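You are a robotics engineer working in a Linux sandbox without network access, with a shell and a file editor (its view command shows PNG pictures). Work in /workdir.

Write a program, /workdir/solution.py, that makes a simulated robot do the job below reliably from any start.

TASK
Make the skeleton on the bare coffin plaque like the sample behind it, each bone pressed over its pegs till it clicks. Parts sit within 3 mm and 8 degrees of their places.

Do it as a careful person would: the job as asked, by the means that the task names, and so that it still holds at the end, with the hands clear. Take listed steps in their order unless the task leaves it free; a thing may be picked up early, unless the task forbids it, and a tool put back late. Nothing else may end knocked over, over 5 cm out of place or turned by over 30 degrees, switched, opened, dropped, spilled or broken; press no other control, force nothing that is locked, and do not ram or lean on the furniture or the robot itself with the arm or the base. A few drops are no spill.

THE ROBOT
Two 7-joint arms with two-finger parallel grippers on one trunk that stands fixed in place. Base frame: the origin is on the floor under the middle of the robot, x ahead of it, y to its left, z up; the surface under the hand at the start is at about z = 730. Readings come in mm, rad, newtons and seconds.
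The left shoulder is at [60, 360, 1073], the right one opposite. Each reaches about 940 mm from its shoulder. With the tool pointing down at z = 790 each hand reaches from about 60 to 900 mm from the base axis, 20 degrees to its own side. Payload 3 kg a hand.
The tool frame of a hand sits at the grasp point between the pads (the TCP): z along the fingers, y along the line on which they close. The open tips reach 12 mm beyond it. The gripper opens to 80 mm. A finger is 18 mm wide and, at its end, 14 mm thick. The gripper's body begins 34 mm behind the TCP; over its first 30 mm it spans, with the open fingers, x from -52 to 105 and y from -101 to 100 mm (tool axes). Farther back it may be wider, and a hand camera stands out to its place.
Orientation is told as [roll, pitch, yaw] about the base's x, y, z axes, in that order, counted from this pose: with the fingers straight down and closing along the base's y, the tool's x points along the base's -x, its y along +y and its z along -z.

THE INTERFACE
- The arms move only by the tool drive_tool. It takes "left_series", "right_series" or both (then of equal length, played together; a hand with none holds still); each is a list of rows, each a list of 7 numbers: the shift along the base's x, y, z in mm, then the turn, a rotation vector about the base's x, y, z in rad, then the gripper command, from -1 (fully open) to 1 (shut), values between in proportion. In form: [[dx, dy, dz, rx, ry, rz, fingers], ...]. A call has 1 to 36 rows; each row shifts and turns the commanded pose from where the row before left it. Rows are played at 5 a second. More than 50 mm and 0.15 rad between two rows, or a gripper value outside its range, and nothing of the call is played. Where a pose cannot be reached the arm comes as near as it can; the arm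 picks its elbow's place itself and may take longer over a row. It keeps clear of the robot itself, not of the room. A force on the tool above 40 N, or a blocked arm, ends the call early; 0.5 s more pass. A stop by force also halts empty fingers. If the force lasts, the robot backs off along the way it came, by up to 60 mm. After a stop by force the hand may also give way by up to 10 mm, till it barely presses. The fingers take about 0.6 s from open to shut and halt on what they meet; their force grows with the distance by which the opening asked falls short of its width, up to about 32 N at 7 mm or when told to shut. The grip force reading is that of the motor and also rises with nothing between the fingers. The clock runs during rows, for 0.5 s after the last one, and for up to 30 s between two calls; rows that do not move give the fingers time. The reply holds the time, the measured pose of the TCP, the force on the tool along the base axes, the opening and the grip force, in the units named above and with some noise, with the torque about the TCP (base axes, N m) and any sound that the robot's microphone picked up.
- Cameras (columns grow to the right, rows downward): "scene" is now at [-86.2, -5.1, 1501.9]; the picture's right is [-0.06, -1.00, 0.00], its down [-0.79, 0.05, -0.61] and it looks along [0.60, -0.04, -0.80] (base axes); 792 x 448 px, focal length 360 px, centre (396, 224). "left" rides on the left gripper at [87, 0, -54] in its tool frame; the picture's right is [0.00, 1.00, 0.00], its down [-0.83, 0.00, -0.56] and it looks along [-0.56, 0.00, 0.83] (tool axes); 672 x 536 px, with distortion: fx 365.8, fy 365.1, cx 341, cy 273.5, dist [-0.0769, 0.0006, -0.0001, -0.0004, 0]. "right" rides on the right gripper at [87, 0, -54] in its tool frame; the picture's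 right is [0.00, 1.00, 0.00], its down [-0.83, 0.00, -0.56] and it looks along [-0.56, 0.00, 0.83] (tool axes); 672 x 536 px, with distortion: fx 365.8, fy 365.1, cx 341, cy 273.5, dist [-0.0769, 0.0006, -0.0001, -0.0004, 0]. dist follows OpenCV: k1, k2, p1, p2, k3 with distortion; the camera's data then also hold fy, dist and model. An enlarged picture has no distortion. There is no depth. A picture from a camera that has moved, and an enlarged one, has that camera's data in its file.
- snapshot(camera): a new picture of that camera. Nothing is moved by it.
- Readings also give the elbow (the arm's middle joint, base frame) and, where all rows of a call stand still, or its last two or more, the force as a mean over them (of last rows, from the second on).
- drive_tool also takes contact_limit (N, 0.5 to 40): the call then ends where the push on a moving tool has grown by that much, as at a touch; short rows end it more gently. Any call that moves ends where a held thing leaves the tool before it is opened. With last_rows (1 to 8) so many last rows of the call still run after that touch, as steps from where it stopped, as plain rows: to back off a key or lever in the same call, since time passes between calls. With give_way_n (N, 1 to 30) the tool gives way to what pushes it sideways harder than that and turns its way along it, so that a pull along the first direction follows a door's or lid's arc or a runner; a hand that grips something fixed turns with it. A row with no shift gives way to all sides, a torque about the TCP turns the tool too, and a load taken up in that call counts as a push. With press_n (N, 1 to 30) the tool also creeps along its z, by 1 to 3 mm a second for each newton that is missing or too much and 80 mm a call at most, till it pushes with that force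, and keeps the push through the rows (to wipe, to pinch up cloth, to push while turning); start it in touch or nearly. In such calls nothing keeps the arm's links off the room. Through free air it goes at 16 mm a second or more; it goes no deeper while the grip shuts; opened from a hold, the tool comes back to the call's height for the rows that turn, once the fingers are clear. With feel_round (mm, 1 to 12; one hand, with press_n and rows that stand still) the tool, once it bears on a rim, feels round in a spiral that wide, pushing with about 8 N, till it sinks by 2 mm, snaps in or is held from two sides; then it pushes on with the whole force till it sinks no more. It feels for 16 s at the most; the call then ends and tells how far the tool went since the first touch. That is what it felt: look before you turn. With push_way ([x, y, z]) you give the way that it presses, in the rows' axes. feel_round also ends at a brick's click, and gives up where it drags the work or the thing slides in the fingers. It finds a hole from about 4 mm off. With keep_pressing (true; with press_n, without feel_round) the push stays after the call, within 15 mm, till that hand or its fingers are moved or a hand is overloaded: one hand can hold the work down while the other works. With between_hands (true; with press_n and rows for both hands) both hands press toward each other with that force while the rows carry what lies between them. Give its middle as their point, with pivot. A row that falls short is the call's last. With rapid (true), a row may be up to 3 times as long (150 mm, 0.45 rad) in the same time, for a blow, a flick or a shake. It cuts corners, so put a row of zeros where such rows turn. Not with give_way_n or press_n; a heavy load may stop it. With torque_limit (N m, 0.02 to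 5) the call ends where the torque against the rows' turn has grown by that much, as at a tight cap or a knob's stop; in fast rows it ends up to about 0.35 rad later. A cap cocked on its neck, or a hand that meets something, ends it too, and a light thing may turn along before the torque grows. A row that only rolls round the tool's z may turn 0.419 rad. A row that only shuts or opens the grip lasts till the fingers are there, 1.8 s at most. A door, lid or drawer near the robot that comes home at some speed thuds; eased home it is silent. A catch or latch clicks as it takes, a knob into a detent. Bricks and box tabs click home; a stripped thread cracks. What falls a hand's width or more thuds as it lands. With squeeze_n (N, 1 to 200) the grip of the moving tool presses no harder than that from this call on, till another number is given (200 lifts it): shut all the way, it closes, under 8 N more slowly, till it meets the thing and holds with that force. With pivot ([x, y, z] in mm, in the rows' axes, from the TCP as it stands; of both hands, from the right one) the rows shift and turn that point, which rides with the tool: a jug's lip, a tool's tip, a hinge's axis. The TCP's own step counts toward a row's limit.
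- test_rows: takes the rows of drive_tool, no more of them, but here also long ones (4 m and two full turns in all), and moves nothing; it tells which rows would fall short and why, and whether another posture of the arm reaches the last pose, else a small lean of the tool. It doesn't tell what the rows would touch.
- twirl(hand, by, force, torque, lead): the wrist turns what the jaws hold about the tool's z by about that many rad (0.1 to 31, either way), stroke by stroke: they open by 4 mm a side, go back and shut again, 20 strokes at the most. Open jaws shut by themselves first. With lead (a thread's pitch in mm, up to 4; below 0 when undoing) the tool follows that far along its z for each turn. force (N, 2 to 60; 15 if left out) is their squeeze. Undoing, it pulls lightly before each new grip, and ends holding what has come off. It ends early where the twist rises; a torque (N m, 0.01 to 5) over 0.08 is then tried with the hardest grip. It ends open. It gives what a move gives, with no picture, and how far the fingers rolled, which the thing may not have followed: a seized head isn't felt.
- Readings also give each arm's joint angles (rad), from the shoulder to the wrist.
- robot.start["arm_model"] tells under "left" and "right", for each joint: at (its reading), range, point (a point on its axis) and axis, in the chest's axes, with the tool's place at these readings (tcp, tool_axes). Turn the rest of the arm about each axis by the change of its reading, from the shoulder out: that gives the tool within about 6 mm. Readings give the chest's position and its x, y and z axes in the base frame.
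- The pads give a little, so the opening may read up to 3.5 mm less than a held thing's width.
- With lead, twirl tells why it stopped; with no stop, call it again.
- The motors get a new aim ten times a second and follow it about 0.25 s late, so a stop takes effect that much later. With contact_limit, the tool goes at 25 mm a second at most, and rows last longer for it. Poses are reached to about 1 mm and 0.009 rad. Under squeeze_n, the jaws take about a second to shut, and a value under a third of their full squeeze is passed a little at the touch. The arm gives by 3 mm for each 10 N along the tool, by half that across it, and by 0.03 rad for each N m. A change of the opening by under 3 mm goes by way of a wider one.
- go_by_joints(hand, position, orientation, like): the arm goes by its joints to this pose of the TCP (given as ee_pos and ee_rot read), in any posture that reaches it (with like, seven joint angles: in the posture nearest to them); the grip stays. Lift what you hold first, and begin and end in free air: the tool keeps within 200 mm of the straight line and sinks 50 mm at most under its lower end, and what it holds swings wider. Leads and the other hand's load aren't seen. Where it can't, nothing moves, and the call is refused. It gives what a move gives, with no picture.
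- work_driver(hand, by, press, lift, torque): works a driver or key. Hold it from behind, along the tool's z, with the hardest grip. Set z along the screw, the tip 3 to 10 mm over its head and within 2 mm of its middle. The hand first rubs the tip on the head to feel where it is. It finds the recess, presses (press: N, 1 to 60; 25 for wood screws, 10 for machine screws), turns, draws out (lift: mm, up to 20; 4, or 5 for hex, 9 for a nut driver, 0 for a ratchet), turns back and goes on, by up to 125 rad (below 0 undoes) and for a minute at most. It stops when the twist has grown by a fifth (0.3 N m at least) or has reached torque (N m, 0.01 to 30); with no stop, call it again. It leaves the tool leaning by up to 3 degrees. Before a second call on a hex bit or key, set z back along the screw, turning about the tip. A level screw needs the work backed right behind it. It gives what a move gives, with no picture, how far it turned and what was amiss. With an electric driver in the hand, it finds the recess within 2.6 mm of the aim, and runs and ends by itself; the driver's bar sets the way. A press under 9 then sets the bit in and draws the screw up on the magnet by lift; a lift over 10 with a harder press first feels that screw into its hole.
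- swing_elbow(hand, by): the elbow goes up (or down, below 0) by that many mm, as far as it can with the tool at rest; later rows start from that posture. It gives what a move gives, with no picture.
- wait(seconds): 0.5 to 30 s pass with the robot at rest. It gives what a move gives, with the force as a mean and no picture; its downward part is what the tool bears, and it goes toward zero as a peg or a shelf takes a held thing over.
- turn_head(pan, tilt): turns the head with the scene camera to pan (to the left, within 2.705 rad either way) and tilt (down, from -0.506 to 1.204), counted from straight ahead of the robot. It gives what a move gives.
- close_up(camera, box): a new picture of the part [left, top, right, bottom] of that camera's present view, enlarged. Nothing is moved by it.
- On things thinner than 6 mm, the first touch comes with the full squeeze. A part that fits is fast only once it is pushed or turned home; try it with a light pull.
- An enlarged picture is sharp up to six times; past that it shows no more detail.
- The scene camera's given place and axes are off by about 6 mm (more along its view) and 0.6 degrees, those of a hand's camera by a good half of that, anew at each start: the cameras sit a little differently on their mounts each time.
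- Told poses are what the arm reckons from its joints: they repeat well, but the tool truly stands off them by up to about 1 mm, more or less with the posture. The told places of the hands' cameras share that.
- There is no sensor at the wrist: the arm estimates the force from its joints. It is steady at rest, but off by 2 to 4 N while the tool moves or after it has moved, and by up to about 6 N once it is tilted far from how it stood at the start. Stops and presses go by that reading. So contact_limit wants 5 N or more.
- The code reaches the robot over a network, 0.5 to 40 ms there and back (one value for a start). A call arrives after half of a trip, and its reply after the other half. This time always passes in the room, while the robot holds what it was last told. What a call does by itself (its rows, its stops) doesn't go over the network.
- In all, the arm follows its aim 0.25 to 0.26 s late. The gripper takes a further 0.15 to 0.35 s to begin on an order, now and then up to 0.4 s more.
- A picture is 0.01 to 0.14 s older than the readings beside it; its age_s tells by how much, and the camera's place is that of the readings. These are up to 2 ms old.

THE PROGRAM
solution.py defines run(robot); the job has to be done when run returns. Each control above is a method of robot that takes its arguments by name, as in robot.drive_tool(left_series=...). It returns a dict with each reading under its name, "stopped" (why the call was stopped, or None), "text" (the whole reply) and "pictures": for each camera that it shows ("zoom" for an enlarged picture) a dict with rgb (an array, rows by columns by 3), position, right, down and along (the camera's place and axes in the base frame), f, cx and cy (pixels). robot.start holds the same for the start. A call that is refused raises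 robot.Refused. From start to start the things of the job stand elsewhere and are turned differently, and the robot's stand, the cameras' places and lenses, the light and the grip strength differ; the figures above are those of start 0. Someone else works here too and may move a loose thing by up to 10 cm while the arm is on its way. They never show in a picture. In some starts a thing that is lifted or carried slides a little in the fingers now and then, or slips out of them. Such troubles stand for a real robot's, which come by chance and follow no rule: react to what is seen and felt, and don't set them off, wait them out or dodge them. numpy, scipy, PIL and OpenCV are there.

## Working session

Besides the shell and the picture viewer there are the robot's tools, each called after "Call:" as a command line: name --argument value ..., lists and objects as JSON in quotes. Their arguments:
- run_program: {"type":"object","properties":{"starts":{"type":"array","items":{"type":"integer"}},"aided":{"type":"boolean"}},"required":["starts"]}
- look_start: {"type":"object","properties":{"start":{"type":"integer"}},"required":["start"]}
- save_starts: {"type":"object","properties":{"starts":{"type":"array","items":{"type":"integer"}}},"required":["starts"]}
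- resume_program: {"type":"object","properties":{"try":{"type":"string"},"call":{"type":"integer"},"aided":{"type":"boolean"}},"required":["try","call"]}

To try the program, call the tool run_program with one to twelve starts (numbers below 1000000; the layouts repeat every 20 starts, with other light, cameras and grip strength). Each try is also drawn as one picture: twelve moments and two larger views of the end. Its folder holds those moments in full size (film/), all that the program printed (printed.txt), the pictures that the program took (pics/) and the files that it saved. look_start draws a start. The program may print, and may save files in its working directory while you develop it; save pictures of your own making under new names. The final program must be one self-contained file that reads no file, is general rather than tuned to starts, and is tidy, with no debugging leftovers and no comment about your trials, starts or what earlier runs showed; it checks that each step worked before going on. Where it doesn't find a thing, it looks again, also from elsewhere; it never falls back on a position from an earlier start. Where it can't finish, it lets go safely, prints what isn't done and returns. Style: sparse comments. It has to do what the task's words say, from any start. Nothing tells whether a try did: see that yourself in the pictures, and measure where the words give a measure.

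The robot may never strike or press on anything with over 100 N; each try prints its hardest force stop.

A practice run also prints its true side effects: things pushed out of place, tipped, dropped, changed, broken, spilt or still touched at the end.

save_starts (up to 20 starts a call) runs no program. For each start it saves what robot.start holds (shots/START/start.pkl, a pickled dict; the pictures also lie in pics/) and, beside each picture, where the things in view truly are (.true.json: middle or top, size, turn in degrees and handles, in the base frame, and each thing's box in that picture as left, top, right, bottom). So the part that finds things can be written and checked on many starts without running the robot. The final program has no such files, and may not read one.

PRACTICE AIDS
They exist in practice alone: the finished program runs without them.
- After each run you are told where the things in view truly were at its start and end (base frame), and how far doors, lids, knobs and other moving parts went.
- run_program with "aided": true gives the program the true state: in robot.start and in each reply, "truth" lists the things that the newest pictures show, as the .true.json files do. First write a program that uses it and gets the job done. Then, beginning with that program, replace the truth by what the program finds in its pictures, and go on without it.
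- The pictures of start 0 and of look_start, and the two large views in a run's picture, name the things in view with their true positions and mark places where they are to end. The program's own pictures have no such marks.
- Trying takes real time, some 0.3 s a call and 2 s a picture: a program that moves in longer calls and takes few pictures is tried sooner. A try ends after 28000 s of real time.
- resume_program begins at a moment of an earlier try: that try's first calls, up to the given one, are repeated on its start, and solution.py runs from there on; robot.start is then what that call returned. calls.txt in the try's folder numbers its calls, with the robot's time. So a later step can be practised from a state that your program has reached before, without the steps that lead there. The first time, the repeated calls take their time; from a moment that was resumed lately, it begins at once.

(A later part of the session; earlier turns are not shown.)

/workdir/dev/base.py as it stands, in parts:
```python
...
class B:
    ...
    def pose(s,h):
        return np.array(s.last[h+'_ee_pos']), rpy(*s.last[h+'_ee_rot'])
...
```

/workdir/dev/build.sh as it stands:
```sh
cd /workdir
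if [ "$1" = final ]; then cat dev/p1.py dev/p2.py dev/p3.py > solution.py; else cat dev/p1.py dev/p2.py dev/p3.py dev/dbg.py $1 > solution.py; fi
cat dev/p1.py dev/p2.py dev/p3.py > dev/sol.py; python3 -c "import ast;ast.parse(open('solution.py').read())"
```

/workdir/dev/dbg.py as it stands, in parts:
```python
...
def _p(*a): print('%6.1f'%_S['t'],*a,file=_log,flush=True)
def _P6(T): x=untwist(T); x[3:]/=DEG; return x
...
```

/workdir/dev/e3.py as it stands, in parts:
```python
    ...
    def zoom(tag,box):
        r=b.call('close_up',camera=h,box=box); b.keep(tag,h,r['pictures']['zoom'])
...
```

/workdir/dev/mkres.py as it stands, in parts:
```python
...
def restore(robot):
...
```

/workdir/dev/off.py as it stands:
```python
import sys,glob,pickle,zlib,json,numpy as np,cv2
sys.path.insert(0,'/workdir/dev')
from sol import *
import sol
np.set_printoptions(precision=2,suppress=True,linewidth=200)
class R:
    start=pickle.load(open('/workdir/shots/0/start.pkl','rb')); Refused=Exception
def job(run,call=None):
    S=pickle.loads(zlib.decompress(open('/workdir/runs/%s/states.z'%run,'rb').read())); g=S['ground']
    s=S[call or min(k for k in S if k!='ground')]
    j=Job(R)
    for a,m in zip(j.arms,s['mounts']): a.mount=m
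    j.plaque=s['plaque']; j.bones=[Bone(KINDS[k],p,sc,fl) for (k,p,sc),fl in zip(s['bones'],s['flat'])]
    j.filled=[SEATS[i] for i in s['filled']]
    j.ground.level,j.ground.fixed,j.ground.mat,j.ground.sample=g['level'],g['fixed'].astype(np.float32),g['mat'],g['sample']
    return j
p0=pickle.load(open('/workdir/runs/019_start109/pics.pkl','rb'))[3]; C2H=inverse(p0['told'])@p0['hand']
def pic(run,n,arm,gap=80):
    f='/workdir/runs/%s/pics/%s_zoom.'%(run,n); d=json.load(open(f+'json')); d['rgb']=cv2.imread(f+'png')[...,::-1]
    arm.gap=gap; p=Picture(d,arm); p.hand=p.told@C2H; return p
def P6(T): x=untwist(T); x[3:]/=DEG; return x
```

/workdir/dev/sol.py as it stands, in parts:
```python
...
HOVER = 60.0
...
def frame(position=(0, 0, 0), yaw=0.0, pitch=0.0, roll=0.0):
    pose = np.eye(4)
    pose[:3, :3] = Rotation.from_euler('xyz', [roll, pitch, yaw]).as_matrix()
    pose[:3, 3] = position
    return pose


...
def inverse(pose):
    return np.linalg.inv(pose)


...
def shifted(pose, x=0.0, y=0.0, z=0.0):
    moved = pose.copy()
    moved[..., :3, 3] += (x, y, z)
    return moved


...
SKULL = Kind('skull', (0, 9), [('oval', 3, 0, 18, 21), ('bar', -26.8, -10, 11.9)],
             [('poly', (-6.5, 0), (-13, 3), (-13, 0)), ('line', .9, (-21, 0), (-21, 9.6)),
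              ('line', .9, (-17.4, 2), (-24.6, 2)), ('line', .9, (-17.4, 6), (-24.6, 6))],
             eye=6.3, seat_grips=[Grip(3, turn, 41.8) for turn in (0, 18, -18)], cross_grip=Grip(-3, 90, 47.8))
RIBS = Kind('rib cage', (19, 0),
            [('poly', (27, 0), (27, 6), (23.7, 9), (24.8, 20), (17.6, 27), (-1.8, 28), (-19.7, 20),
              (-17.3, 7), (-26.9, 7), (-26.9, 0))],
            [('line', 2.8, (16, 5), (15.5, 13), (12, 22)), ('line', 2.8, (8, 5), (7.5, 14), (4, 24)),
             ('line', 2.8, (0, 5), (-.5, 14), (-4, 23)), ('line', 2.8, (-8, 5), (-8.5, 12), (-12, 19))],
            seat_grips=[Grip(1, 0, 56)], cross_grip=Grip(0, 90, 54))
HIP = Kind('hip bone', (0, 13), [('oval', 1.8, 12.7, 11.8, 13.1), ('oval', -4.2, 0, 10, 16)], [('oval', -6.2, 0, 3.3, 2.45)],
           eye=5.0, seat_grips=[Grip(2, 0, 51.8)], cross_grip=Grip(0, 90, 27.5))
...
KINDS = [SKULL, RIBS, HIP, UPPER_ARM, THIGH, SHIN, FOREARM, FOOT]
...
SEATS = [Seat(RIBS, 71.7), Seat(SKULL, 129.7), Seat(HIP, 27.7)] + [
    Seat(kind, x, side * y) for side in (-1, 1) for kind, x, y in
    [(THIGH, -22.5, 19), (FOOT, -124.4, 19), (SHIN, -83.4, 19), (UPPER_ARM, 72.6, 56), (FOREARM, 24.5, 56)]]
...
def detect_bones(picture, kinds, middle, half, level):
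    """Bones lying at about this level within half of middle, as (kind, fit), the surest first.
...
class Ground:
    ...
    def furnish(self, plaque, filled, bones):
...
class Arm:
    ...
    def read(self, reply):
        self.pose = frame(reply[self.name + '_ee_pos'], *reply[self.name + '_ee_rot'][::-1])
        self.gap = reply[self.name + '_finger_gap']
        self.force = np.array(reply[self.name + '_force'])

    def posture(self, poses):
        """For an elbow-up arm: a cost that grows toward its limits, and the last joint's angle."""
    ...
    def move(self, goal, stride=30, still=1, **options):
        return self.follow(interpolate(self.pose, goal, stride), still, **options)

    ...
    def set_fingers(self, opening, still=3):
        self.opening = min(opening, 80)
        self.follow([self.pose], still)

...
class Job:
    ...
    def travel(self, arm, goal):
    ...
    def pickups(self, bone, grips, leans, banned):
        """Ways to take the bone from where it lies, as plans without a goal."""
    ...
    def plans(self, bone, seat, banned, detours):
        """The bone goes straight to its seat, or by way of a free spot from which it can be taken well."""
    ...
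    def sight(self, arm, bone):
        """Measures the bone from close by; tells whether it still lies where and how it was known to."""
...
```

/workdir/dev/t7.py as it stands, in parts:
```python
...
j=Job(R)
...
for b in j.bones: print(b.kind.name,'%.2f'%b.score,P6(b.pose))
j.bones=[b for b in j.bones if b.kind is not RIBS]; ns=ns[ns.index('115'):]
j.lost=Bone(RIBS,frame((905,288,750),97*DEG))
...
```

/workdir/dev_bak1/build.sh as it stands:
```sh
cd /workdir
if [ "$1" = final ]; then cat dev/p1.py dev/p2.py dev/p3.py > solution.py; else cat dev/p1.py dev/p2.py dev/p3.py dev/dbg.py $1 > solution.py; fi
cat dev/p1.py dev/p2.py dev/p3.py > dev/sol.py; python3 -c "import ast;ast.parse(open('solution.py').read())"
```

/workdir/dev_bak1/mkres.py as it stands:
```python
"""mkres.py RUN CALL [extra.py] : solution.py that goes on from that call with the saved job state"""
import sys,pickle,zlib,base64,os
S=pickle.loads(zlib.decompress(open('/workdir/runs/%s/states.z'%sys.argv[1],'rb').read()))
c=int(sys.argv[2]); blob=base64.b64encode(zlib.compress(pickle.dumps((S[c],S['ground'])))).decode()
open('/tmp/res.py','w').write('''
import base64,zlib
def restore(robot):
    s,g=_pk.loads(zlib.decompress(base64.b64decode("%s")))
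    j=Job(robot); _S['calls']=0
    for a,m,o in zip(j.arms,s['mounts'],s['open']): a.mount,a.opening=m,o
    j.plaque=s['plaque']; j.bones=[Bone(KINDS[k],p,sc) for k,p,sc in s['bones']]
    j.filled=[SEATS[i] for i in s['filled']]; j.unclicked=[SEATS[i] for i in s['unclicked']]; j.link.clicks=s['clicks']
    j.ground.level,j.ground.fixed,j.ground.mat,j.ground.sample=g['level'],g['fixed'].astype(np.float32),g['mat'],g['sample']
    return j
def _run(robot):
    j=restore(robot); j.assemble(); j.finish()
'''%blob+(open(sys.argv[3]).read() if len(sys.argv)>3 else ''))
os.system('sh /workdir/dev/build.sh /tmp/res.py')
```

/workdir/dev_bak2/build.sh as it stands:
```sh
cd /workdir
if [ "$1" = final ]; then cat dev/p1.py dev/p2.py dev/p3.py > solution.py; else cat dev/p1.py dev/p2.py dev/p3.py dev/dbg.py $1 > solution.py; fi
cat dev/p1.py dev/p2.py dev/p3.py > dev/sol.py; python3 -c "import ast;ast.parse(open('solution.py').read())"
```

```bash
cd /workdir; ls runs/018_start109/pics | grep -v zoom | head; cat runs/018_start109/pics/087_zoom.json; echo; cat runs/018_start109/pics/096_zoom.json; echo; cat runs/018_start109/pics/101_zoom.json; echo; cd dev; cat > t8.py <<'EOF'
exec(open('t7.py').read().split("j.bones=[b for b in j.bones if b.kind is not RIBS]; ns=")[0].replace('print(','(lambda *a:0)('))
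b=[b for b in j.bones if b.kind is RIBS][0]
for p in j.plans(b,SEATS[0],[],0)[:4]:
    g=b.pose@p.hold; print('%.1f'%p.cost,p.key,p.to_seat,P6(g)[:3],p.arm.posture(np.array([g,shifted(g,z=60)])))
for n in ('087','096','101','108'):
    p=pic(run,n,j.arms[0]); f=detect_bones(p,[RIBS],np.array([890,300]),110,739)
    print(n,p.hand[:3,3],Rotation.from_matrix(p.hand[:3,:3]).as_euler('xyz',degrees=True),[(round(float(x.score),2),P6(x.pose)) for _,x in f],j.arms[0].posture(np.array([p.hand,shifted(p.hand,z=-60)])))
EOF
python3 t8.py
```

```text
000_left.json
000_left.png
000_right.json
000_right.png
000_scene.json
000_scene.png
{"position": [899.4, 286.8, 913.8], "right": [-0.8721, -0.4893, 0.0006], "down": [-0.4883, 0.8702, -0.0667], "along": [0.0321, -0.0585, -0.9977], "f": 519.0, "cx": 343.6, "cy": 277.3, "age_s": 0.037}
{"position": [898.0, 286.9, 912.8], "right": [-0.8715, -0.4905, -0.001], "down": [-0.4893, 0.8695, -0.0687], "along": [0.0346, -0.0593, -0.9976], "f": 519.0, "cx": 343.6, "cy": 277.3, "age_s": 0.029}
{"position": [953.9, 294.3, 906.8], "right": [0.1115, -0.9938, -0.0019], "down": [-0.9909, -0.1113, 0.0764], "along": [-0.0762, -0.0067, -0.9971], "f": 519.0, "cx": 343.6, "cy": 277.3, "age_s": 0.055}
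12.8 ('left', Grip(x=0, turn=90, width=54, roll=0, lift=0), 0, 30) False [881.09 312.37 757.08] (array([0.14, 0.  ]), array([-1.24, -1.29]))
12.9 ('left', Grip(x=1, turn=0, width=56, roll=0, lift=0), 0, 38) False [881.35 317.55 757.19] (array([1.79, 0.63]), array([2.27, 2.3 ]))
12.9 ('left', Grip(x=1, turn=0, width=56, roll=0, lift=0), 0, 30) False [881.66 316.99 757.08] (array([3.33, 2.35]), array([2.45, 2.47]))
14.2 ('left', Grip(x=0, turn=90, width=54, roll=0, lift=0), 0, 38) False [880.53 312.06 757.19] (array([0.12, 0.02]), array([-0.91, -0.98]))
087 [881.96 318.02 818.42] [ -0.01  37.98 119.24] [(0.91, array([882.84, 313.42, 739.54,  -1.03,   1.26, 119.46]))] (array([0.66, 1.83]), array([2.3 , 2.27]))
096 [880.75 318.01 817.35] [ -0.13  38.09 119.24] [(0.93, array([907.61, 287.85, 739.02,  -0.76,   0.82,  96.15]))] (array([0.56, 1.69]), array([2.29, 2.26]))
101 [905.16 289.13 817.5 ] [  -0.16   29.77 -173.74] [(0.96, array([907.17, 287.49, 739.58,  -1.43,  -1.13,  96.25]))] (array([0.25, 1.27]), array([-1.95, -1.93]))
108 [903.95 287.58 756.66] [  -0.05   30.17 -174.2 ] [(0.94, array([906.83, 287.9 , 739.27,  -0.8 ,  -0.79,  96.17]))] (array([1.29, 3.48]), array([-1.93, -1.95]))
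```

```bash
cd /workdir/dev; python3 - <<'EOF'
import re,glob
from sol import *
K={k.name:k for k in KINDS}
print({k.name:(len(k.rim),len(k.marks)) for k in KINDS})
for f in sorted(glob.glob('../runs/01[1-9]*/log.txt')):
    fits=[]; out=[]
    for l in open(f):
        m=re.search(r'fit examine ([a-z ]+) #\d+ ([\d.]+) (\d+)',l)
        if m: fits.append((float(m.group(2)),round(int(m.group(3))/len(K[m.group(1)].rim),1)))
        m=re.search(r'EXAMINE ([a-z ]+) \[',l)
        if m:
            out.append('%s%s%s'%(m.group(1)[:4],max(fits) if fits else None,'F' if re.search(r'#\d+ False',l) else '')); fits=[]
    if out: print(f.split('/')[2],' '.join(out))
EOF
```

```text
{'skull': (140, 262), 'rib cage': (186, 528), 'hip bone': (123, 106), 'upper arm bone': (112, 48), 'thigh bone': (158, 48), 'shin bone': (128, 112), 'forearm bone': (150, 202), 'foot bone': (96, 116)}
013_start23 uppe(0.63, 5.9) uppe(0.9, 5.7) uppe(0.71, 6.1)
014_start2 rib (0.65, 15.3) uppe(0.77, 6.4) fore(0.84, 9.3) fore(0.84, 9.6)
014_start4 skul(0.28, 8.3)F skul(0.29, 6.4)F skulNoneF skul(0.27, 6.6)F skul(0.25, 5.0)F skulNoneF skulNoneF skulNoneF foot(0.71, 6.0) skul(0.25, 4.8)F skulNoneF skul(0.29, 8.3)F skulNoneF skul(0.25, 4.7)F skul(0.26, 8.3)F skulNoneF
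014_start5 foot(0.88, 8.8) uppe(0.73, 5.6)
014_start8 skul(0.19, 7.0)F skul(0.21, 6.4)F skul(0.19, 6.6)F skul(0.25, 5.0)F skulNoneF skulNoneF skul(0.21, 4.9)F skulNoneF skul(0.19, 5.0)F skulNoneF skul(0.2, 7.1)F skul(0.21, 4.9)F skulNoneF skul(0.18, 7.2)F foot(0.21, 6.6)F foot(0.89, 9.2) shin(0.43, 5.3) shin(0.82, 6.9) shin(0.74, 6.0) skulNoneF skul(0.23, 6.8)F skulNoneF skul(0.17, 8.7)F skulNoneF skulNoneF skulNoneF skul(0.2, 7.2)F skul(0.18, 7.2)F skulNoneF skul(0.19, 6.6)F skulNoneF skul(0.18, 7.1)F
015_start5 uppe(0.7, 5.6) uppe(0.65, 5.8) uppe(0.65, 5.8) uppe(0.66, 5.8) uppe(0.66, 5.8)
016_start5 uppe(0.72, 5.6) uppe(0.66, 5.8) uppe(0.88, 5.7)
017_start12 rib (0.71, 15.3) rib (0.65, 15.3)
```

```bash
cd /workdir; cat > solution.py <<'EOF'
def run(robot):
    def show(r):
        print(r['time'], r['left_ee_pos'], r['left_ee_rot'], r['left_force'], r['left_finger_gap'], r['stopped'], [(t['centre'], t.get('turn')) for t in r.get('truth', []) if t['name'] == 'rib cage'])
    show(robot.start)
    show(robot.close_up(camera='left', box=[0, 0, 672, 536]))
    show(robot.drive_tool(left_series=[[0, 0, 0, 0, 0, 0, 1 - 54 / 40]] * 2))
    show(robot.close_up(camera='left', box=[0, 0, 672, 536]))
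    show(robot.drive_tool(left_series=[[0, 0, 0, 0, 0, 0, 1]] * 3))
    show(robot.close_up(camera='left', box=[0, 0, 672, 536]))
EOF
```

```text
(no output)
```

Call:
resume_program --try "018_start109" --call 74 --aided true

```text
start 109: the program crashed; ended at 115 s after 1 calls; force stops 0; side effects: none; picture: runs/020_start109/film.png
truly, at the start (base frame, mm): coffin plaque middle [675.0, 85.0, 747.0], turned -90.0 degrees; skull middle [741.0, -147.0, 744.0], turned 91.0 degrees; rib cage middle [882.0, 312.0, 744.0], turned 29.0 degrees; hip bone middle [705.0, -250.0, 744.0], turned -80.0 degrees; upper arm bone middle [600.0, 245.0, 744.0], turned -75.0 degrees; upper arm bone middle [767.0, -68.0, 744.0], turned -155.0 degrees; forearm bone middle [711.0, 252.0, 744.0], turned -100.0 degrees; forearm bone middle [666.0, -168.0, 744.0], turned -70.0 degrees; thigh bone middle [694.0, 401.0, 744.0], turned 89.0 degrees; thigh bone middle [600.0, -75.0, 744.0], turned -102.0 degrees; shin bone middle [675.0, 330.0, 744.0], turned -115.0 degrees; shin bone middle [685.0, -69.0, 744.0], turned -43.0 degrees; foot bone middle [565.0, 323.0, 744.0], turned 32.0 degrees; foot bone middle [582.0, -164.0, 744.0], turned -105.0 degrees; ball of twine middle [666.0, 520.0, 766.0], turned -90.0 degrees; skeleton kit board middle [770.0, 85.0, 734.0], turned -90.0 degrees
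truly, at the end (base frame, mm): coffin plaque middle [675.0, 85.0, 747.0], turned -90.0 degrees; skull middle [741.0, -147.0, 744.0], turned 91.0 degrees; rib cage middle [882.0, 312.0, 744.0], turned 29.0 degrees; hip bone middle [705.0, -250.0, 744.0], turned -80.0 degrees; upper arm bone middle [600.0, 245.0, 744.0], turned -75.0 degrees; upper arm bone middle [767.0, -68.0, 744.0], turned -155.0 degrees; forearm bone middle [711.0, 252.0, 744.0], turned -100.0 degrees; forearm bone middle [666.0, -168.0, 744.0], turned -70.0 degrees; thigh bone middle [694.0, 401.0, 744.0], turned 89.0 degrees; thigh bone middle [600.0, -75.0, 744.0], turned -102.0 degrees; shin bone middle [675.0, 330.0, 744.0], turned -115.0 degrees; shin bone middle [685.0, -69.0, 744.0], turned -43.0 degrees; foot bone middle [565.0, 323.0, 744.0], turned 32.0 degrees; foot bone middle [582.0, -164.0, 744.0], turned -105.0 degrees; skeleton kit board middle [770.0, 85.0, 734.0], turned -90.0 degrees; spool spindle middle [855.0, 578.0, 790.0], turned -90.0 degrees
114.8 [880.2, 318.2, 758.3] [-0.009, 0.662, 2.077] [-0.5, -1.4, 2.4] 73.5 None [([882.0, 312.0, 744.0], None)]
Traceback (most recent call last):
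  File "solution.py", line 5, in run
    show(robot.close_up(camera='left', box=[0, 0, 672, 536]))
    ~~~~^^^^^^^^^^^^^^^^^^^^^^^^^^^^^^^^^^^^^^^^^^^^^^^^^^^^^
  File "solution.py", line 3, in show
    print(r['time'], r['left_ee_pos'], r['left_ee_rot'], r['left_force'], r['left_finger_gap'], r['stopped'], [(t['centre'], t.get('turn')) for t in r.get('truth', []) if t['name'] == 'rib cage'])
          ~^^^^^^^^
KeyError: 'time'
```

```bash
cd /workdir; cat > solution.py <<'EOF'
def run(robot):
    def show(r):
        print([r.get(k) for k in ('time', 'left_ee_pos', 'left_force', 'left_finger_gap', 'left_finger_force', 'stopped')], [t['centre'] for t in r.get('truth', []) if t['name'] == 'rib cage'])
    show(robot.close_up(camera='left', box=[0, 0, 672, 536]))
    show(robot.drive_tool(left_series=[[0, 0, 0, 0, 0, 0, 1 - 54 / 40]] * 2))
    show(robot.close_up(camera='left', box=[0, 0, 672, 536]))
    show(robot.drive_tool(left_series=[[0, 0, 0, 0, 0, 0, 1]] * 3))
    show(robot.close_up(camera='left', box=[0, 0, 672, 536]))
EOF
```

```text
(no output)
```

Call:
resume_program --try "018_start109" --call 74 --aided true

```text
start 109: the program ran to its end; ended at 117 s after 5 calls; force stops 0; side effects: none; picture: runs/021_start109/film.png
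truly, at the start (base frame, mm): coffin plaque middle [675.0, 85.0, 747.0], turned -90.0 degrees; skull middle [741.0, -147.0, 744.0], turned 91.0 degrees; rib cage middle [882.0, 312.0, 744.0], turned 29.0 degrees; hip bone middle [705.0, -250.0, 744.0], turned -80.0 degrees; upper arm bone middle [600.0, 245.0, 744.0], turned -75.0 degrees; upper arm bone middle [767.0, -68.0, 744.0], turned -155.0 degrees; forearm bone middle [711.0, 252.0, 744.0], turned -100.0 degrees; forearm bone middle [666.0, -168.0, 744.0], turned -70.0 degrees; thigh bone middle [694.0, 401.0, 744.0], turned 89.0 degrees; thigh bone middle [600.0, -75.0, 744.0], turned -102.0 degrees; shin bone middle [675.0, 330.0, 744.0], turned -115.0 degrees; shin bone middle [685.0, -69.0, 744.0], turned -43.0 degrees; foot bone middle [565.0, 323.0, 744.0], turned 32.0 degrees; foot bone middle [582.0, -164.0, 744.0], turned -105.0 degrees; ball of twine middle [666.0, 520.0, 766.0], turned -90.0 degrees; skeleton kit board middle [770.0, 85.0, 734.0], turned -90.0 degrees
truly, at the end (base frame, mm): coffin plaque middle [675.0, 85.0, 747.0], turned -90.0 degrees; skull middle [741.0, -147.0, 744.0], turned 91.0 degrees; rib cage middle [907.0, 286.0, 744.0], turned 6.0 degrees; hip bone middle [705.0, -250.0, 744.0], turned -80.0 degrees; upper arm bone middle [600.0, 245.0, 744.0], turned -75.0 degrees; upper arm bone middle [767.0, -68.0, 744.0], turned -155.0 degrees; forearm bone middle [711.0, 252.0, 744.0], turned -100.0 degrees; forearm bone middle [666.0, -168.0, 744.0], turned -70.0 degrees; thigh bone middle [694.0, 401.0, 744.0], turned 89.0 degrees; thigh bone middle [600.0, -75.0, 744.0], turned -102.0 degrees; shin bone middle [675.0, 330.0, 744.0], turned -115.0 degrees; shin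 bone middle [685.0, -69.0, 744.0], turned -43.0 degrees; foot bone middle [565.0, 323.0, 744.0], turned 32.0 degrees; foot bone middle [582.0, -164.0, 744.0], turned -105.0 degrees; skeleton kit board middle [770.0, 85.0, 734.0], turned -90.0 degrees; spool spindle middle [855.0, 578.0, 790.0], turned -90.0 degrees
[None, None, None, None, None, None] [[882.0, 312.0, 744.0]]
[116.1, [880.2, 318.2, 758.2], [-0.8, -1.3, 3.0], 54.6, 2.2, None] [[886.0, 307.0, 744.0]]
[None, None, None, None, None, None] [[886.0, 307.0, 744.0]]
[117.2, [880.2, 318.3, 758.3], [0.6, -0.5, 2.6], 0.0, 0.3, 'stopped in row 1 (left hand): the held thing left the tool; the commanded pose is now the measured one'] [[907.0, 286.0, 744.0]]
[None, None, None, None, None, None] [[907.0, 286.0, 744.0]]
```

```bash
cd /workdir; python3 - <<'EOF'
import cv2,glob,numpy as np
fs=sorted(glob.glob('/workdir/runs/021*/pics/*zoom.png'))
cv2.imwrite('/tmp/show.png',np.hstack([cv2.resize(cv2.imread(f),(500,399)) for f in fs]))
EOF
sh dev/build.sh final
```

```text
(no output)
```

View /tmp/show.png

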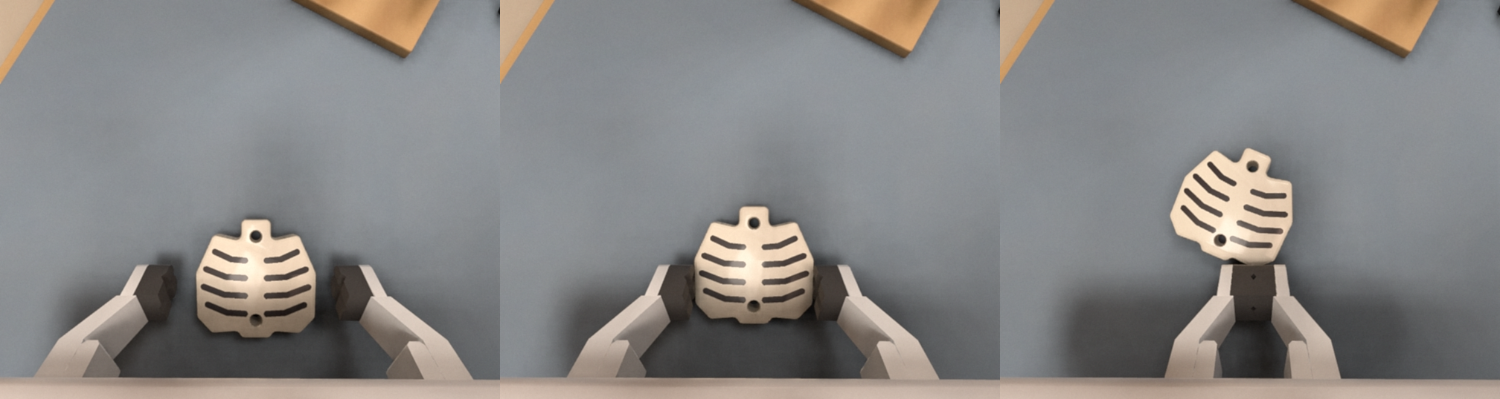

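```bash
cd /workdir; grep -h "PLAN rib\|-- call\|^.......bones" runs/017_start13/log.txt | head -4 | cut -c1-300; cat > dev/x5.py <<'EOF'

def _run(robot):
    j=restore(robot)
    for kind,gi in ((RIBS,0),(SKULL,0),(HIP,0)):
      bone=[b for b in j.bones if b.kind is kind][0]; grip=kind.grips[gi]
      for lean in (30,38,45,15):
        for dz,dx in ((0,0),(1.5,0),(3,0),(1.5,-3),(1.5,3)):
            j.ground.furnish(j.plaque,j.filled,[b for b in j.bones if b is not bone])
            plan=min(j.pickups(bone,[grip],{lean:0},[]),key=lambda p:p.cost); arm=plan.arm
            if plan.cost>30: _p('skip',kind.name,lean); break
            arm.opening=plan.opening
            if not j.travel(arm,shifted(bone.pose@plan.hold,z=HOVER)): _p('skip travel'); break
            j.sight(arm,bone)
            if bone not in j.bones: _p('lost'); return
            g=shifted(bone.pose@frame((dx*(1-2*plan.key[2]),0,0))@plan.hold,z=dz); before=bone.pose
            arm.move(shifted(g,z=16),15,0); arm.move(g,4,contact_limit=9); err=arm.pose[:3,3]-g[:3,3]
            arm.set_fingers(plan.width-2,1); g1=arm.gap; arm.set_fingers(0,2); g2=arm.gap
            arm.set_fingers(plan.opening); arm.move(shifted(g,z=HOVER-dz),15); j.sight(arm,bone)
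            _p('EXP',kind.name[:4],'flip',plan.key[2],'lean',lean,'dz',dz,'dx',dx,'errz %.1f'%err[2],'gap',g1,g2,'moved',_P6(inverse(before)@bone.pose)[[0,1,5]])
            if bone not in j.bones: _p('lost'); return
EOF
python3 dev/mkres.py 017_start13 66 dev/x5.py
```

```text
  95.2 bones [('shin', [520.0, 262.0, 739.0]), ('fore', [570.0, 199.0, 739.0]), ('thig', [525.0, 364.0, 739.0]), ('rib ', [692.0, 328.0, 739.0]), ('uppe', [450.0, 193.0, 739.0]), ('foot', [440.0, 278.0, 739.0]), ('hip ', [554.0, -300.0, 739.0]), ('thig', [433.0, -107.0, 739.0]), ('fore', [524.0, -21
  95.2 -- call 66
  95.2 PLAN rib cage [692. 328. 739. 170.] 4.6 ('left', (1, 0, 56, 0), 1, 22)  seat
 130.0 -- call 89
```

Call:
resume_program --try "017_start13" --call 66

```text
start 13: the program ran to its end; ended at 573 s after 454 calls; force stops 0; side effects: none; picture: runs/022_start13/film.png
truly, at the start (base frame, mm): coffin plaque middle [525.0, 35.0, 747.0], turned -90.0 degrees; skull middle [709.0, -227.0, 744.0], turned -76.0 degrees; rib cage middle [692.0, 329.0, 744.0], turned 79.0 degrees; hip bone middle [555.0, -300.0, 744.0], turned -80.0 degrees; upper arm bone middle [450.0, 195.0, 744.0], turned -75.0 degrees; upper arm bone middle [615.0, -115.0, 744.0], turned 24.0 degrees; forearm bone middle [561.0, 202.0, 744.0], turned -100.0 degrees; forearm bone middle [516.0, -218.0, 744.0], turned -70.0 degrees; thigh bone middle [525.0, 365.0, 744.0], turned -82.0 degrees; thigh bone middle [434.0, -106.0, 744.0], turned 133.0 degrees; shin bone middle [520.0, 263.0, 744.0], turned 28.0 degrees; shin bone middle [545.0, -130.0, 744.0], turned -84.0 degrees; foot bone middle [437.0, 278.0, 744.0], turned -60.0 degrees; foot bone middle [415.0, -212.0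, 744.0], turned -163.0 degrees; skeleton kit board middle [620.0, 35.0, 734.0], turned -90.0 degrees; skeleton sample middle [815.0, 35.0, 884.0], turned -90.0 degrees
truly, at the end (base frame, mm): coffin plaque middle [525.0, 35.0, 747.0], turned -90.0 degrees; skull middle [708.0, -225.0, 744.0], turned -76.0 degrees; rib cage middle [692.0, 330.0, 744.0], turned 79.0 degrees; hip bone middle [554.0, -295.0, 744.0], turned -80.0 degrees; upper arm bone middle [450.0, 195.0, 744.0], turned -75.0 degrees; upper arm bone middle [615.0, -115.0, 744.0], turned 24.0 degrees; forearm bone middle [561.0, 202.0, 744.0], turned -100.0 degrees; forearm bone middle [516.0, -218.0, 744.0], turned -70.0 degrees; thigh bone middle [525.0, 365.0, 744.0], turned -82.0 degrees; thigh bone middle [434.0, -106.0, 744.0], turned 133.0 degrees; shin bone middle [520.0, 263.0, 744.0], turned 28.0 degrees; shin bone middle [545.0, -130.0, 744.0], turned -84.0 degrees; foot bone middle [437.0, 278.0, 744.0], turned -60.0 degrees; foot bone middle [415.0, -212.0, 744.0], turned -163.0 degrees; ball of twine middle [515.0, 516.0, 766.0], turned -101.0 degrees; winding peg middle [615.0, 528.0, 761.0], turned -90.0 degrees
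```

```bash
cd /workdir; grep -h "EXP\|skip\|lost\|END" runs/022*/log.txt | cut -c8-120 | sed 's/  */ /g'
```

```text
EXP rib flip 1 lean 30 dz 0 dx 0 errz -0.2 gap 55.4 54.7 moved [-0.06 0.13 0.3 ]
EXP rib flip 1 lean 30 dz 1.5 dx 0 errz 0.1 gap 55.2 54.5 moved [ 0.1 0.07 -0. ]
EXP rib flip 1 lean 30 dz 3 dx 0 errz 0.2 gap 55.2 54.5 moved [ 0.15 0.37 -0.14]
EXP rib flip 1 lean 30 dz 1.5 dx -3 errz 0.3 gap 55.2 54.7 moved [-0.17 -0.61 0.16]
EXP rib flip 1 lean 30 dz 1.5 dx 3 errz 0.0 gap 55.2 54.5 moved [-0.13 -0.72 0.13]
EXP rib flip 1 lean 38 dz 0 dx 0 errz -0.6 gap 55.4 54.7 moved [-0.14 -0.26 0.06]
EXP rib flip 1 lean 38 dz 1.5 dx 0 errz -0.8 gap 55.4 54.7 moved [-0.18 -0.34 0.02]
EXP rib flip 1 lean 38 dz 3 dx 0 errz -0.8 gap 55.2 54.5 moved [-0.06 0.39 -0.1 ]
EXP rib flip 1 lean 38 dz 1.5 dx -3 errz -0.3 gap 55.4 54.7 moved [-0.04 0.65 -0.06]
EXP rib flip 1 lean 38 dz 1.5 dx 3 errz -0.8 gap 55.2 54.5 moved [-0.24 0.22 -0.03]
skip rib cage 45
EXP rib flip 1 lean 15 dz 0 dx 0 errz -1.4 gap 55.2 54.7 moved [ 0.01 0.02 -0.34]
EXP rib flip 1 lean 15 dz 1.5 dx 0 errz -0.1 gap 55.2 54.5 moved [ 0.06 0.1 -0.06]
EXP rib flip 1 lean 15 dz 3 dx 0 errz -0.0 gap 55.2 54.5 moved [-0.02 -0.07 0.03]
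EXP rib flip 1 lean 15 dz 1.5 dx -3 errz -0.5 gap 55.2 54.7 moved [-0.17 -0.18 0.04]
EXP rib flip 1 lean 15 dz 1.5 dx 3 errz -0.7 gap 55.2 54.5 moved [ 0.11 -0.33 0.11]
EXP skul flip 0 lean 30 dz 0 dx 0 errz 0.7 gap 41.3 40.6 moved [-0.16 0.76 -0.03]
EXP skul flip 0 lean 30 dz 1.5 dx 0 errz 0.0 gap 41.3 40.6 moved [-0.07 0.1 0.07]
EXP skul flip 0 lean 30 dz 3 dx 0 errz 0.2 gap 41.3 40.3 moved [0.05 0.12 0.03]
EXP skul flip 0 lean 30 dz 1.5 dx -3 errz 0.0 gap 41.3 40.6 moved [-0.29 0.68 0.14]
EXP skul flip 0 lean 30 dz 1.5 dx 3 errz -0.6 gap 41.3 40.3 moved [-0.13 0.28 0.03]
skip skull 38
skip skull 45
EXP skul flip 0 lean 15 dz 0 dx 0 errz 0.2 gap 41.3 40.8 moved [ 0.18 -0.28 -0.15]
EXP skul flip 0 lean 15 dz 1.5 dx 0 errz -0.0 gap 41.3 40.6 moved [-0.2 -0.43 -0.04]
EXP skul flip 0 lean 15 dz 3 dx 0 errz 0.6 gap 41.3 40.3 moved [-0.06 -0.68 -0.05]
EXP skul flip 0 lean 15 dz 1.5 dx -3 errz -0.4 gap 41.3 40.8 moved [0.08 1.22 0.07]
EXP skul flip 0 lean 15 dz 1.5 dx 3 errz -0.2 gap 41.3 40.6 moved [-0.24 0.12 0.05]
EXP hip flip 0 lean 30 dz 0 dx 0 errz -0.1 gap 51.4 50.6 moved [0.09 0.24 0.02]
EXP hip flip 0 lean 30 dz 1.5 dx 0 errz -0.4 gap 51.1 50.4 moved [-0.25 -0.08 -0.03]
EXP hip flip 0 lean 30 dz 3 dx 0 errz 0.3 gap 51.1 50.4 moved [-0.02 0.41 -0.07]
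EXP hip flip 0 lean 30 dz 1.5 dx -3 errz 0.5 gap 51.4 50.6 moved [ 0.01 -0.65 -0.06]
EXP hip flip 0 lean 30 dz 1.5 dx 3 errz 0.1 gap 51.1 50.4 moved [-0.22 0.58 -0.05]
EXP hip flip 0 lean 38 dz 0 dx 0 errz 0.4 gap 51.4 50.4 moved [-0.16 -0.41 0.02]
EXP hip flip 0 lean 38 dz 1.5 dx 0 errz 0.1 gap 51.4 50.4 moved [-0.47 0.13 0.03]
EXP hip flip 0 lean 38 dz 3 dx 0 errz 0.6 gap 51.1 50.4 moved [ 0.42 -0.33 -0.01]
EXP hip flip 0 lean 38 dz 1.5 dx -3 errz 0.4 gap 51.4 50.6 moved [ 0.12 0.33 -0.06]
EXP hip flip 0 lean 38 dz 1.5 dx 3 errz 0.4 gap 51.1 50.4 moved [-0.2 0.12 -0.03]
EXP hip flip 0 lean 45 dz 0 dx 0 errz -0.1 gap 51.4 50.6 moved [0.22 0.07 0.01]
EXP hip flip 0 lean 45 dz 1.5 dx 0 errz -0.3 gap 51.4 50.4 moved [ 0.06 0.35 -0.07]
EXP hip flip 0 lean 45 dz 3 dx 0 errz -0.5 gap 51.4 50.4 moved [-0.1 0.9 -0.01]
EXP hip flip 0 lean 45 dz 1.5 dx -3 errz 0.3 gap 51.4 50.6 moved [-0.22 0.68 -0.17]
EXP hip flip 0 lean 45 dz 1.5 dx 3 errz -0.1 gap 51.1 50.4 moved [-0.04 -0.07 -0.14]
EXP hip flip 0 lean 15 dz 0 dx 0 errz 0.4 gap 51.4 50.6 moved [0.09 0.68 0.1 ]
EXP hip flip 0 lean 15 dz 1.5 dx 0 errz 0.2 gap 51.4 50.4 moved [-0.22 0.96 0.12]
EXP hip flip 0 lean 15 dz 3 dx 0 errz 0.7 gap 51.1 50.4 moved [-0.02 1.64 0.08]
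EXP hip flip 0 lean 15 dz 1.5 dx -3 errz -0.1 gap 51.4 50.6 moved [ 0.03 0.17 -0.02]
EXP hip flip 0 lean 15 dz 1.5 dx 3 errz 0.2 gap 51.4 50.4 moved [0.05 0.33 0.02]
END real 587 s
```

```bash
cd /workdir; python3 - <<'EOF'
import re,glob
from collections import defaultdict
S=defaultdict(lambda:[0,[]])
for f in sorted(glob.glob('runs/0[01]*/log.txt')):
    key=None; ev=''
    for l in open(f):
        l=l.replace('np.','')
        m=re.search(r"PLAN (?:left |right )?([a-z ]+) \[.*?\] [\d.]+ \('(\w+)', \((.*?)\), (\d), (-?\d+)\)",l)
        if m: key=(m.group(1)[:5],m.group(3).replace(' ',''),int(m.group(4)),int(m.group(5))); ev='' ; key=None if 'tilt' in l else key
        if 'left the tool' in l: ev='L'
        m=re.search(r'pick (\w+) gap ([\d.]+)',l)
        if m and key:
            S[key[:3]][0]+=1
            if m.group(1)!='True' or ev: S[key[:3]][1].append('%s:%d:%s%s'%(f.split('/')[1].replace('_start','/'),key[3],ev,m.group(2)))
for k in sorted(S): print(k,S[k][0],' '.join(S[k][1]))
EOF
```

```text
('foot ', '-3.4,90,30.5,0', 0) 1 
('foot ', '10,0,14,0', 0) 19 017/12:30:L13.0
('foot ', '10.5,0,14', 0) 19 010/0:30:32.1 011/29:30:31.8
('foot ', '10.5,0,14', 1) 2 
('foot ', '8.5,0,14', 0) 3 
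('foot ', '9.5,0,14,0', 0) 11 
('forea', '-9.5,90,64.5,0', 0) 1 
('forea', '-9.5,90,64.5,0', 1) 1 
('forea', '0,0,12,0', 0) 15 
('forea', '0,0,12,0', 1) 6 
('forea', '0,0,12.2', 0) 15 
('forea', '0,0,12.2', 1) 7 
('forea', '0,0,12.2,0', 0) 10 
('forea', '0,0,12.2,0', 1) 1 
('hip b', '0,90,27.5', 0) 1 
('hip b', '2,0,51.8', 0) 9 
('hip b', '2,0,51.8', 1) 8 
('hip b', '2,0,51.8,0', 0) 5 
('hip b', '2,0,52,0', 0) 6 
('hip b', '2,0,52,0', 1) 2 
('rib c', '0,90,54', 1) 1 
('rib c', '0,90,54,0', 0) 2 
('rib c', '1,0,56', 0) 10 
('rib c', '1,0,56', 1) 5 
('rib c', '1,0,56,0', 0) 8 
('rib c', '1,0,56,0', 1) 9 
('shin ', '0,0,13,0', 0) 6 
('shin ', '0,0,13,0', 1) 8 019/100:30:0.0
('shin ', '0,0,13.0', 0) 8 
('shin ', '0,0,13.0', 1) 12 
('shin ', '0,0,13.0,0', 0) 7 
('shin ', '0,0,13.0,0', 1) 5 
('shin ', '0,90,51.599999999999994,0', 0) 1 
('skull', '3,-18,41.5', 1) 3 
('skull', '3,-18,41.8,0', 1) 2 
('skull', '3,-18,42,0', 1) 6 017/11:30:0.0 017/11:30:L39.8 017/11:30:L50.7 019/100:30:L39.3
('skull', '3,0,41.8,0', 0) 1 
('skull', '3,0,41.8,0', 1) 1 
('skull', '3,0,42', 0) 2 
('skull', '3,0,42', 1) 2 
('skull', '3,0,42,0', 0) 3 
('skull', '3,0,42,0', 1) 3 
('skull', '3,18,41.5', 1) 4 
('skull', '3,18,42,0', 1) 2 
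('thigh', '0,0,12,0', 0) 11 
('thigh', '0,0,12,0', 1) 9 
('thigh', '0,0,12.2', 0) 10 
('thigh', '0,0,12.2', 1) 11 011/35:30:30.1
('thigh', '0,0,12.2,0', 0) 5 
('thigh', '0,0,12.2,0', 1) 5 
('thigh', '0,90,63.6', 0) 3 
('thigh', '0,90,63.6', 1) 2 
('thigh', '0,90,63.6,0', 0) 2 
('thigh', '0,90,63.6,0', 1) 3 
('thigh', '0,90,64,0', 0) 2 
('thigh', '0,90,64,0', 1) 4 
('upper', '0,0,10,0', 0) 11 
('upper', '0,0,10,0', 1) 13 
('upper', '0,0,10.4', 0) 13 
('upper', '0,0,10.4', 1) 7 
('upper', '0,0,10.4,0', 0) 8 014/5:22:L19.9 014/5:22:L11.1
('upper', '0,0,10.4,0', 1) 8 
('upper', '0,90,42.8,0', 0) 1 
```

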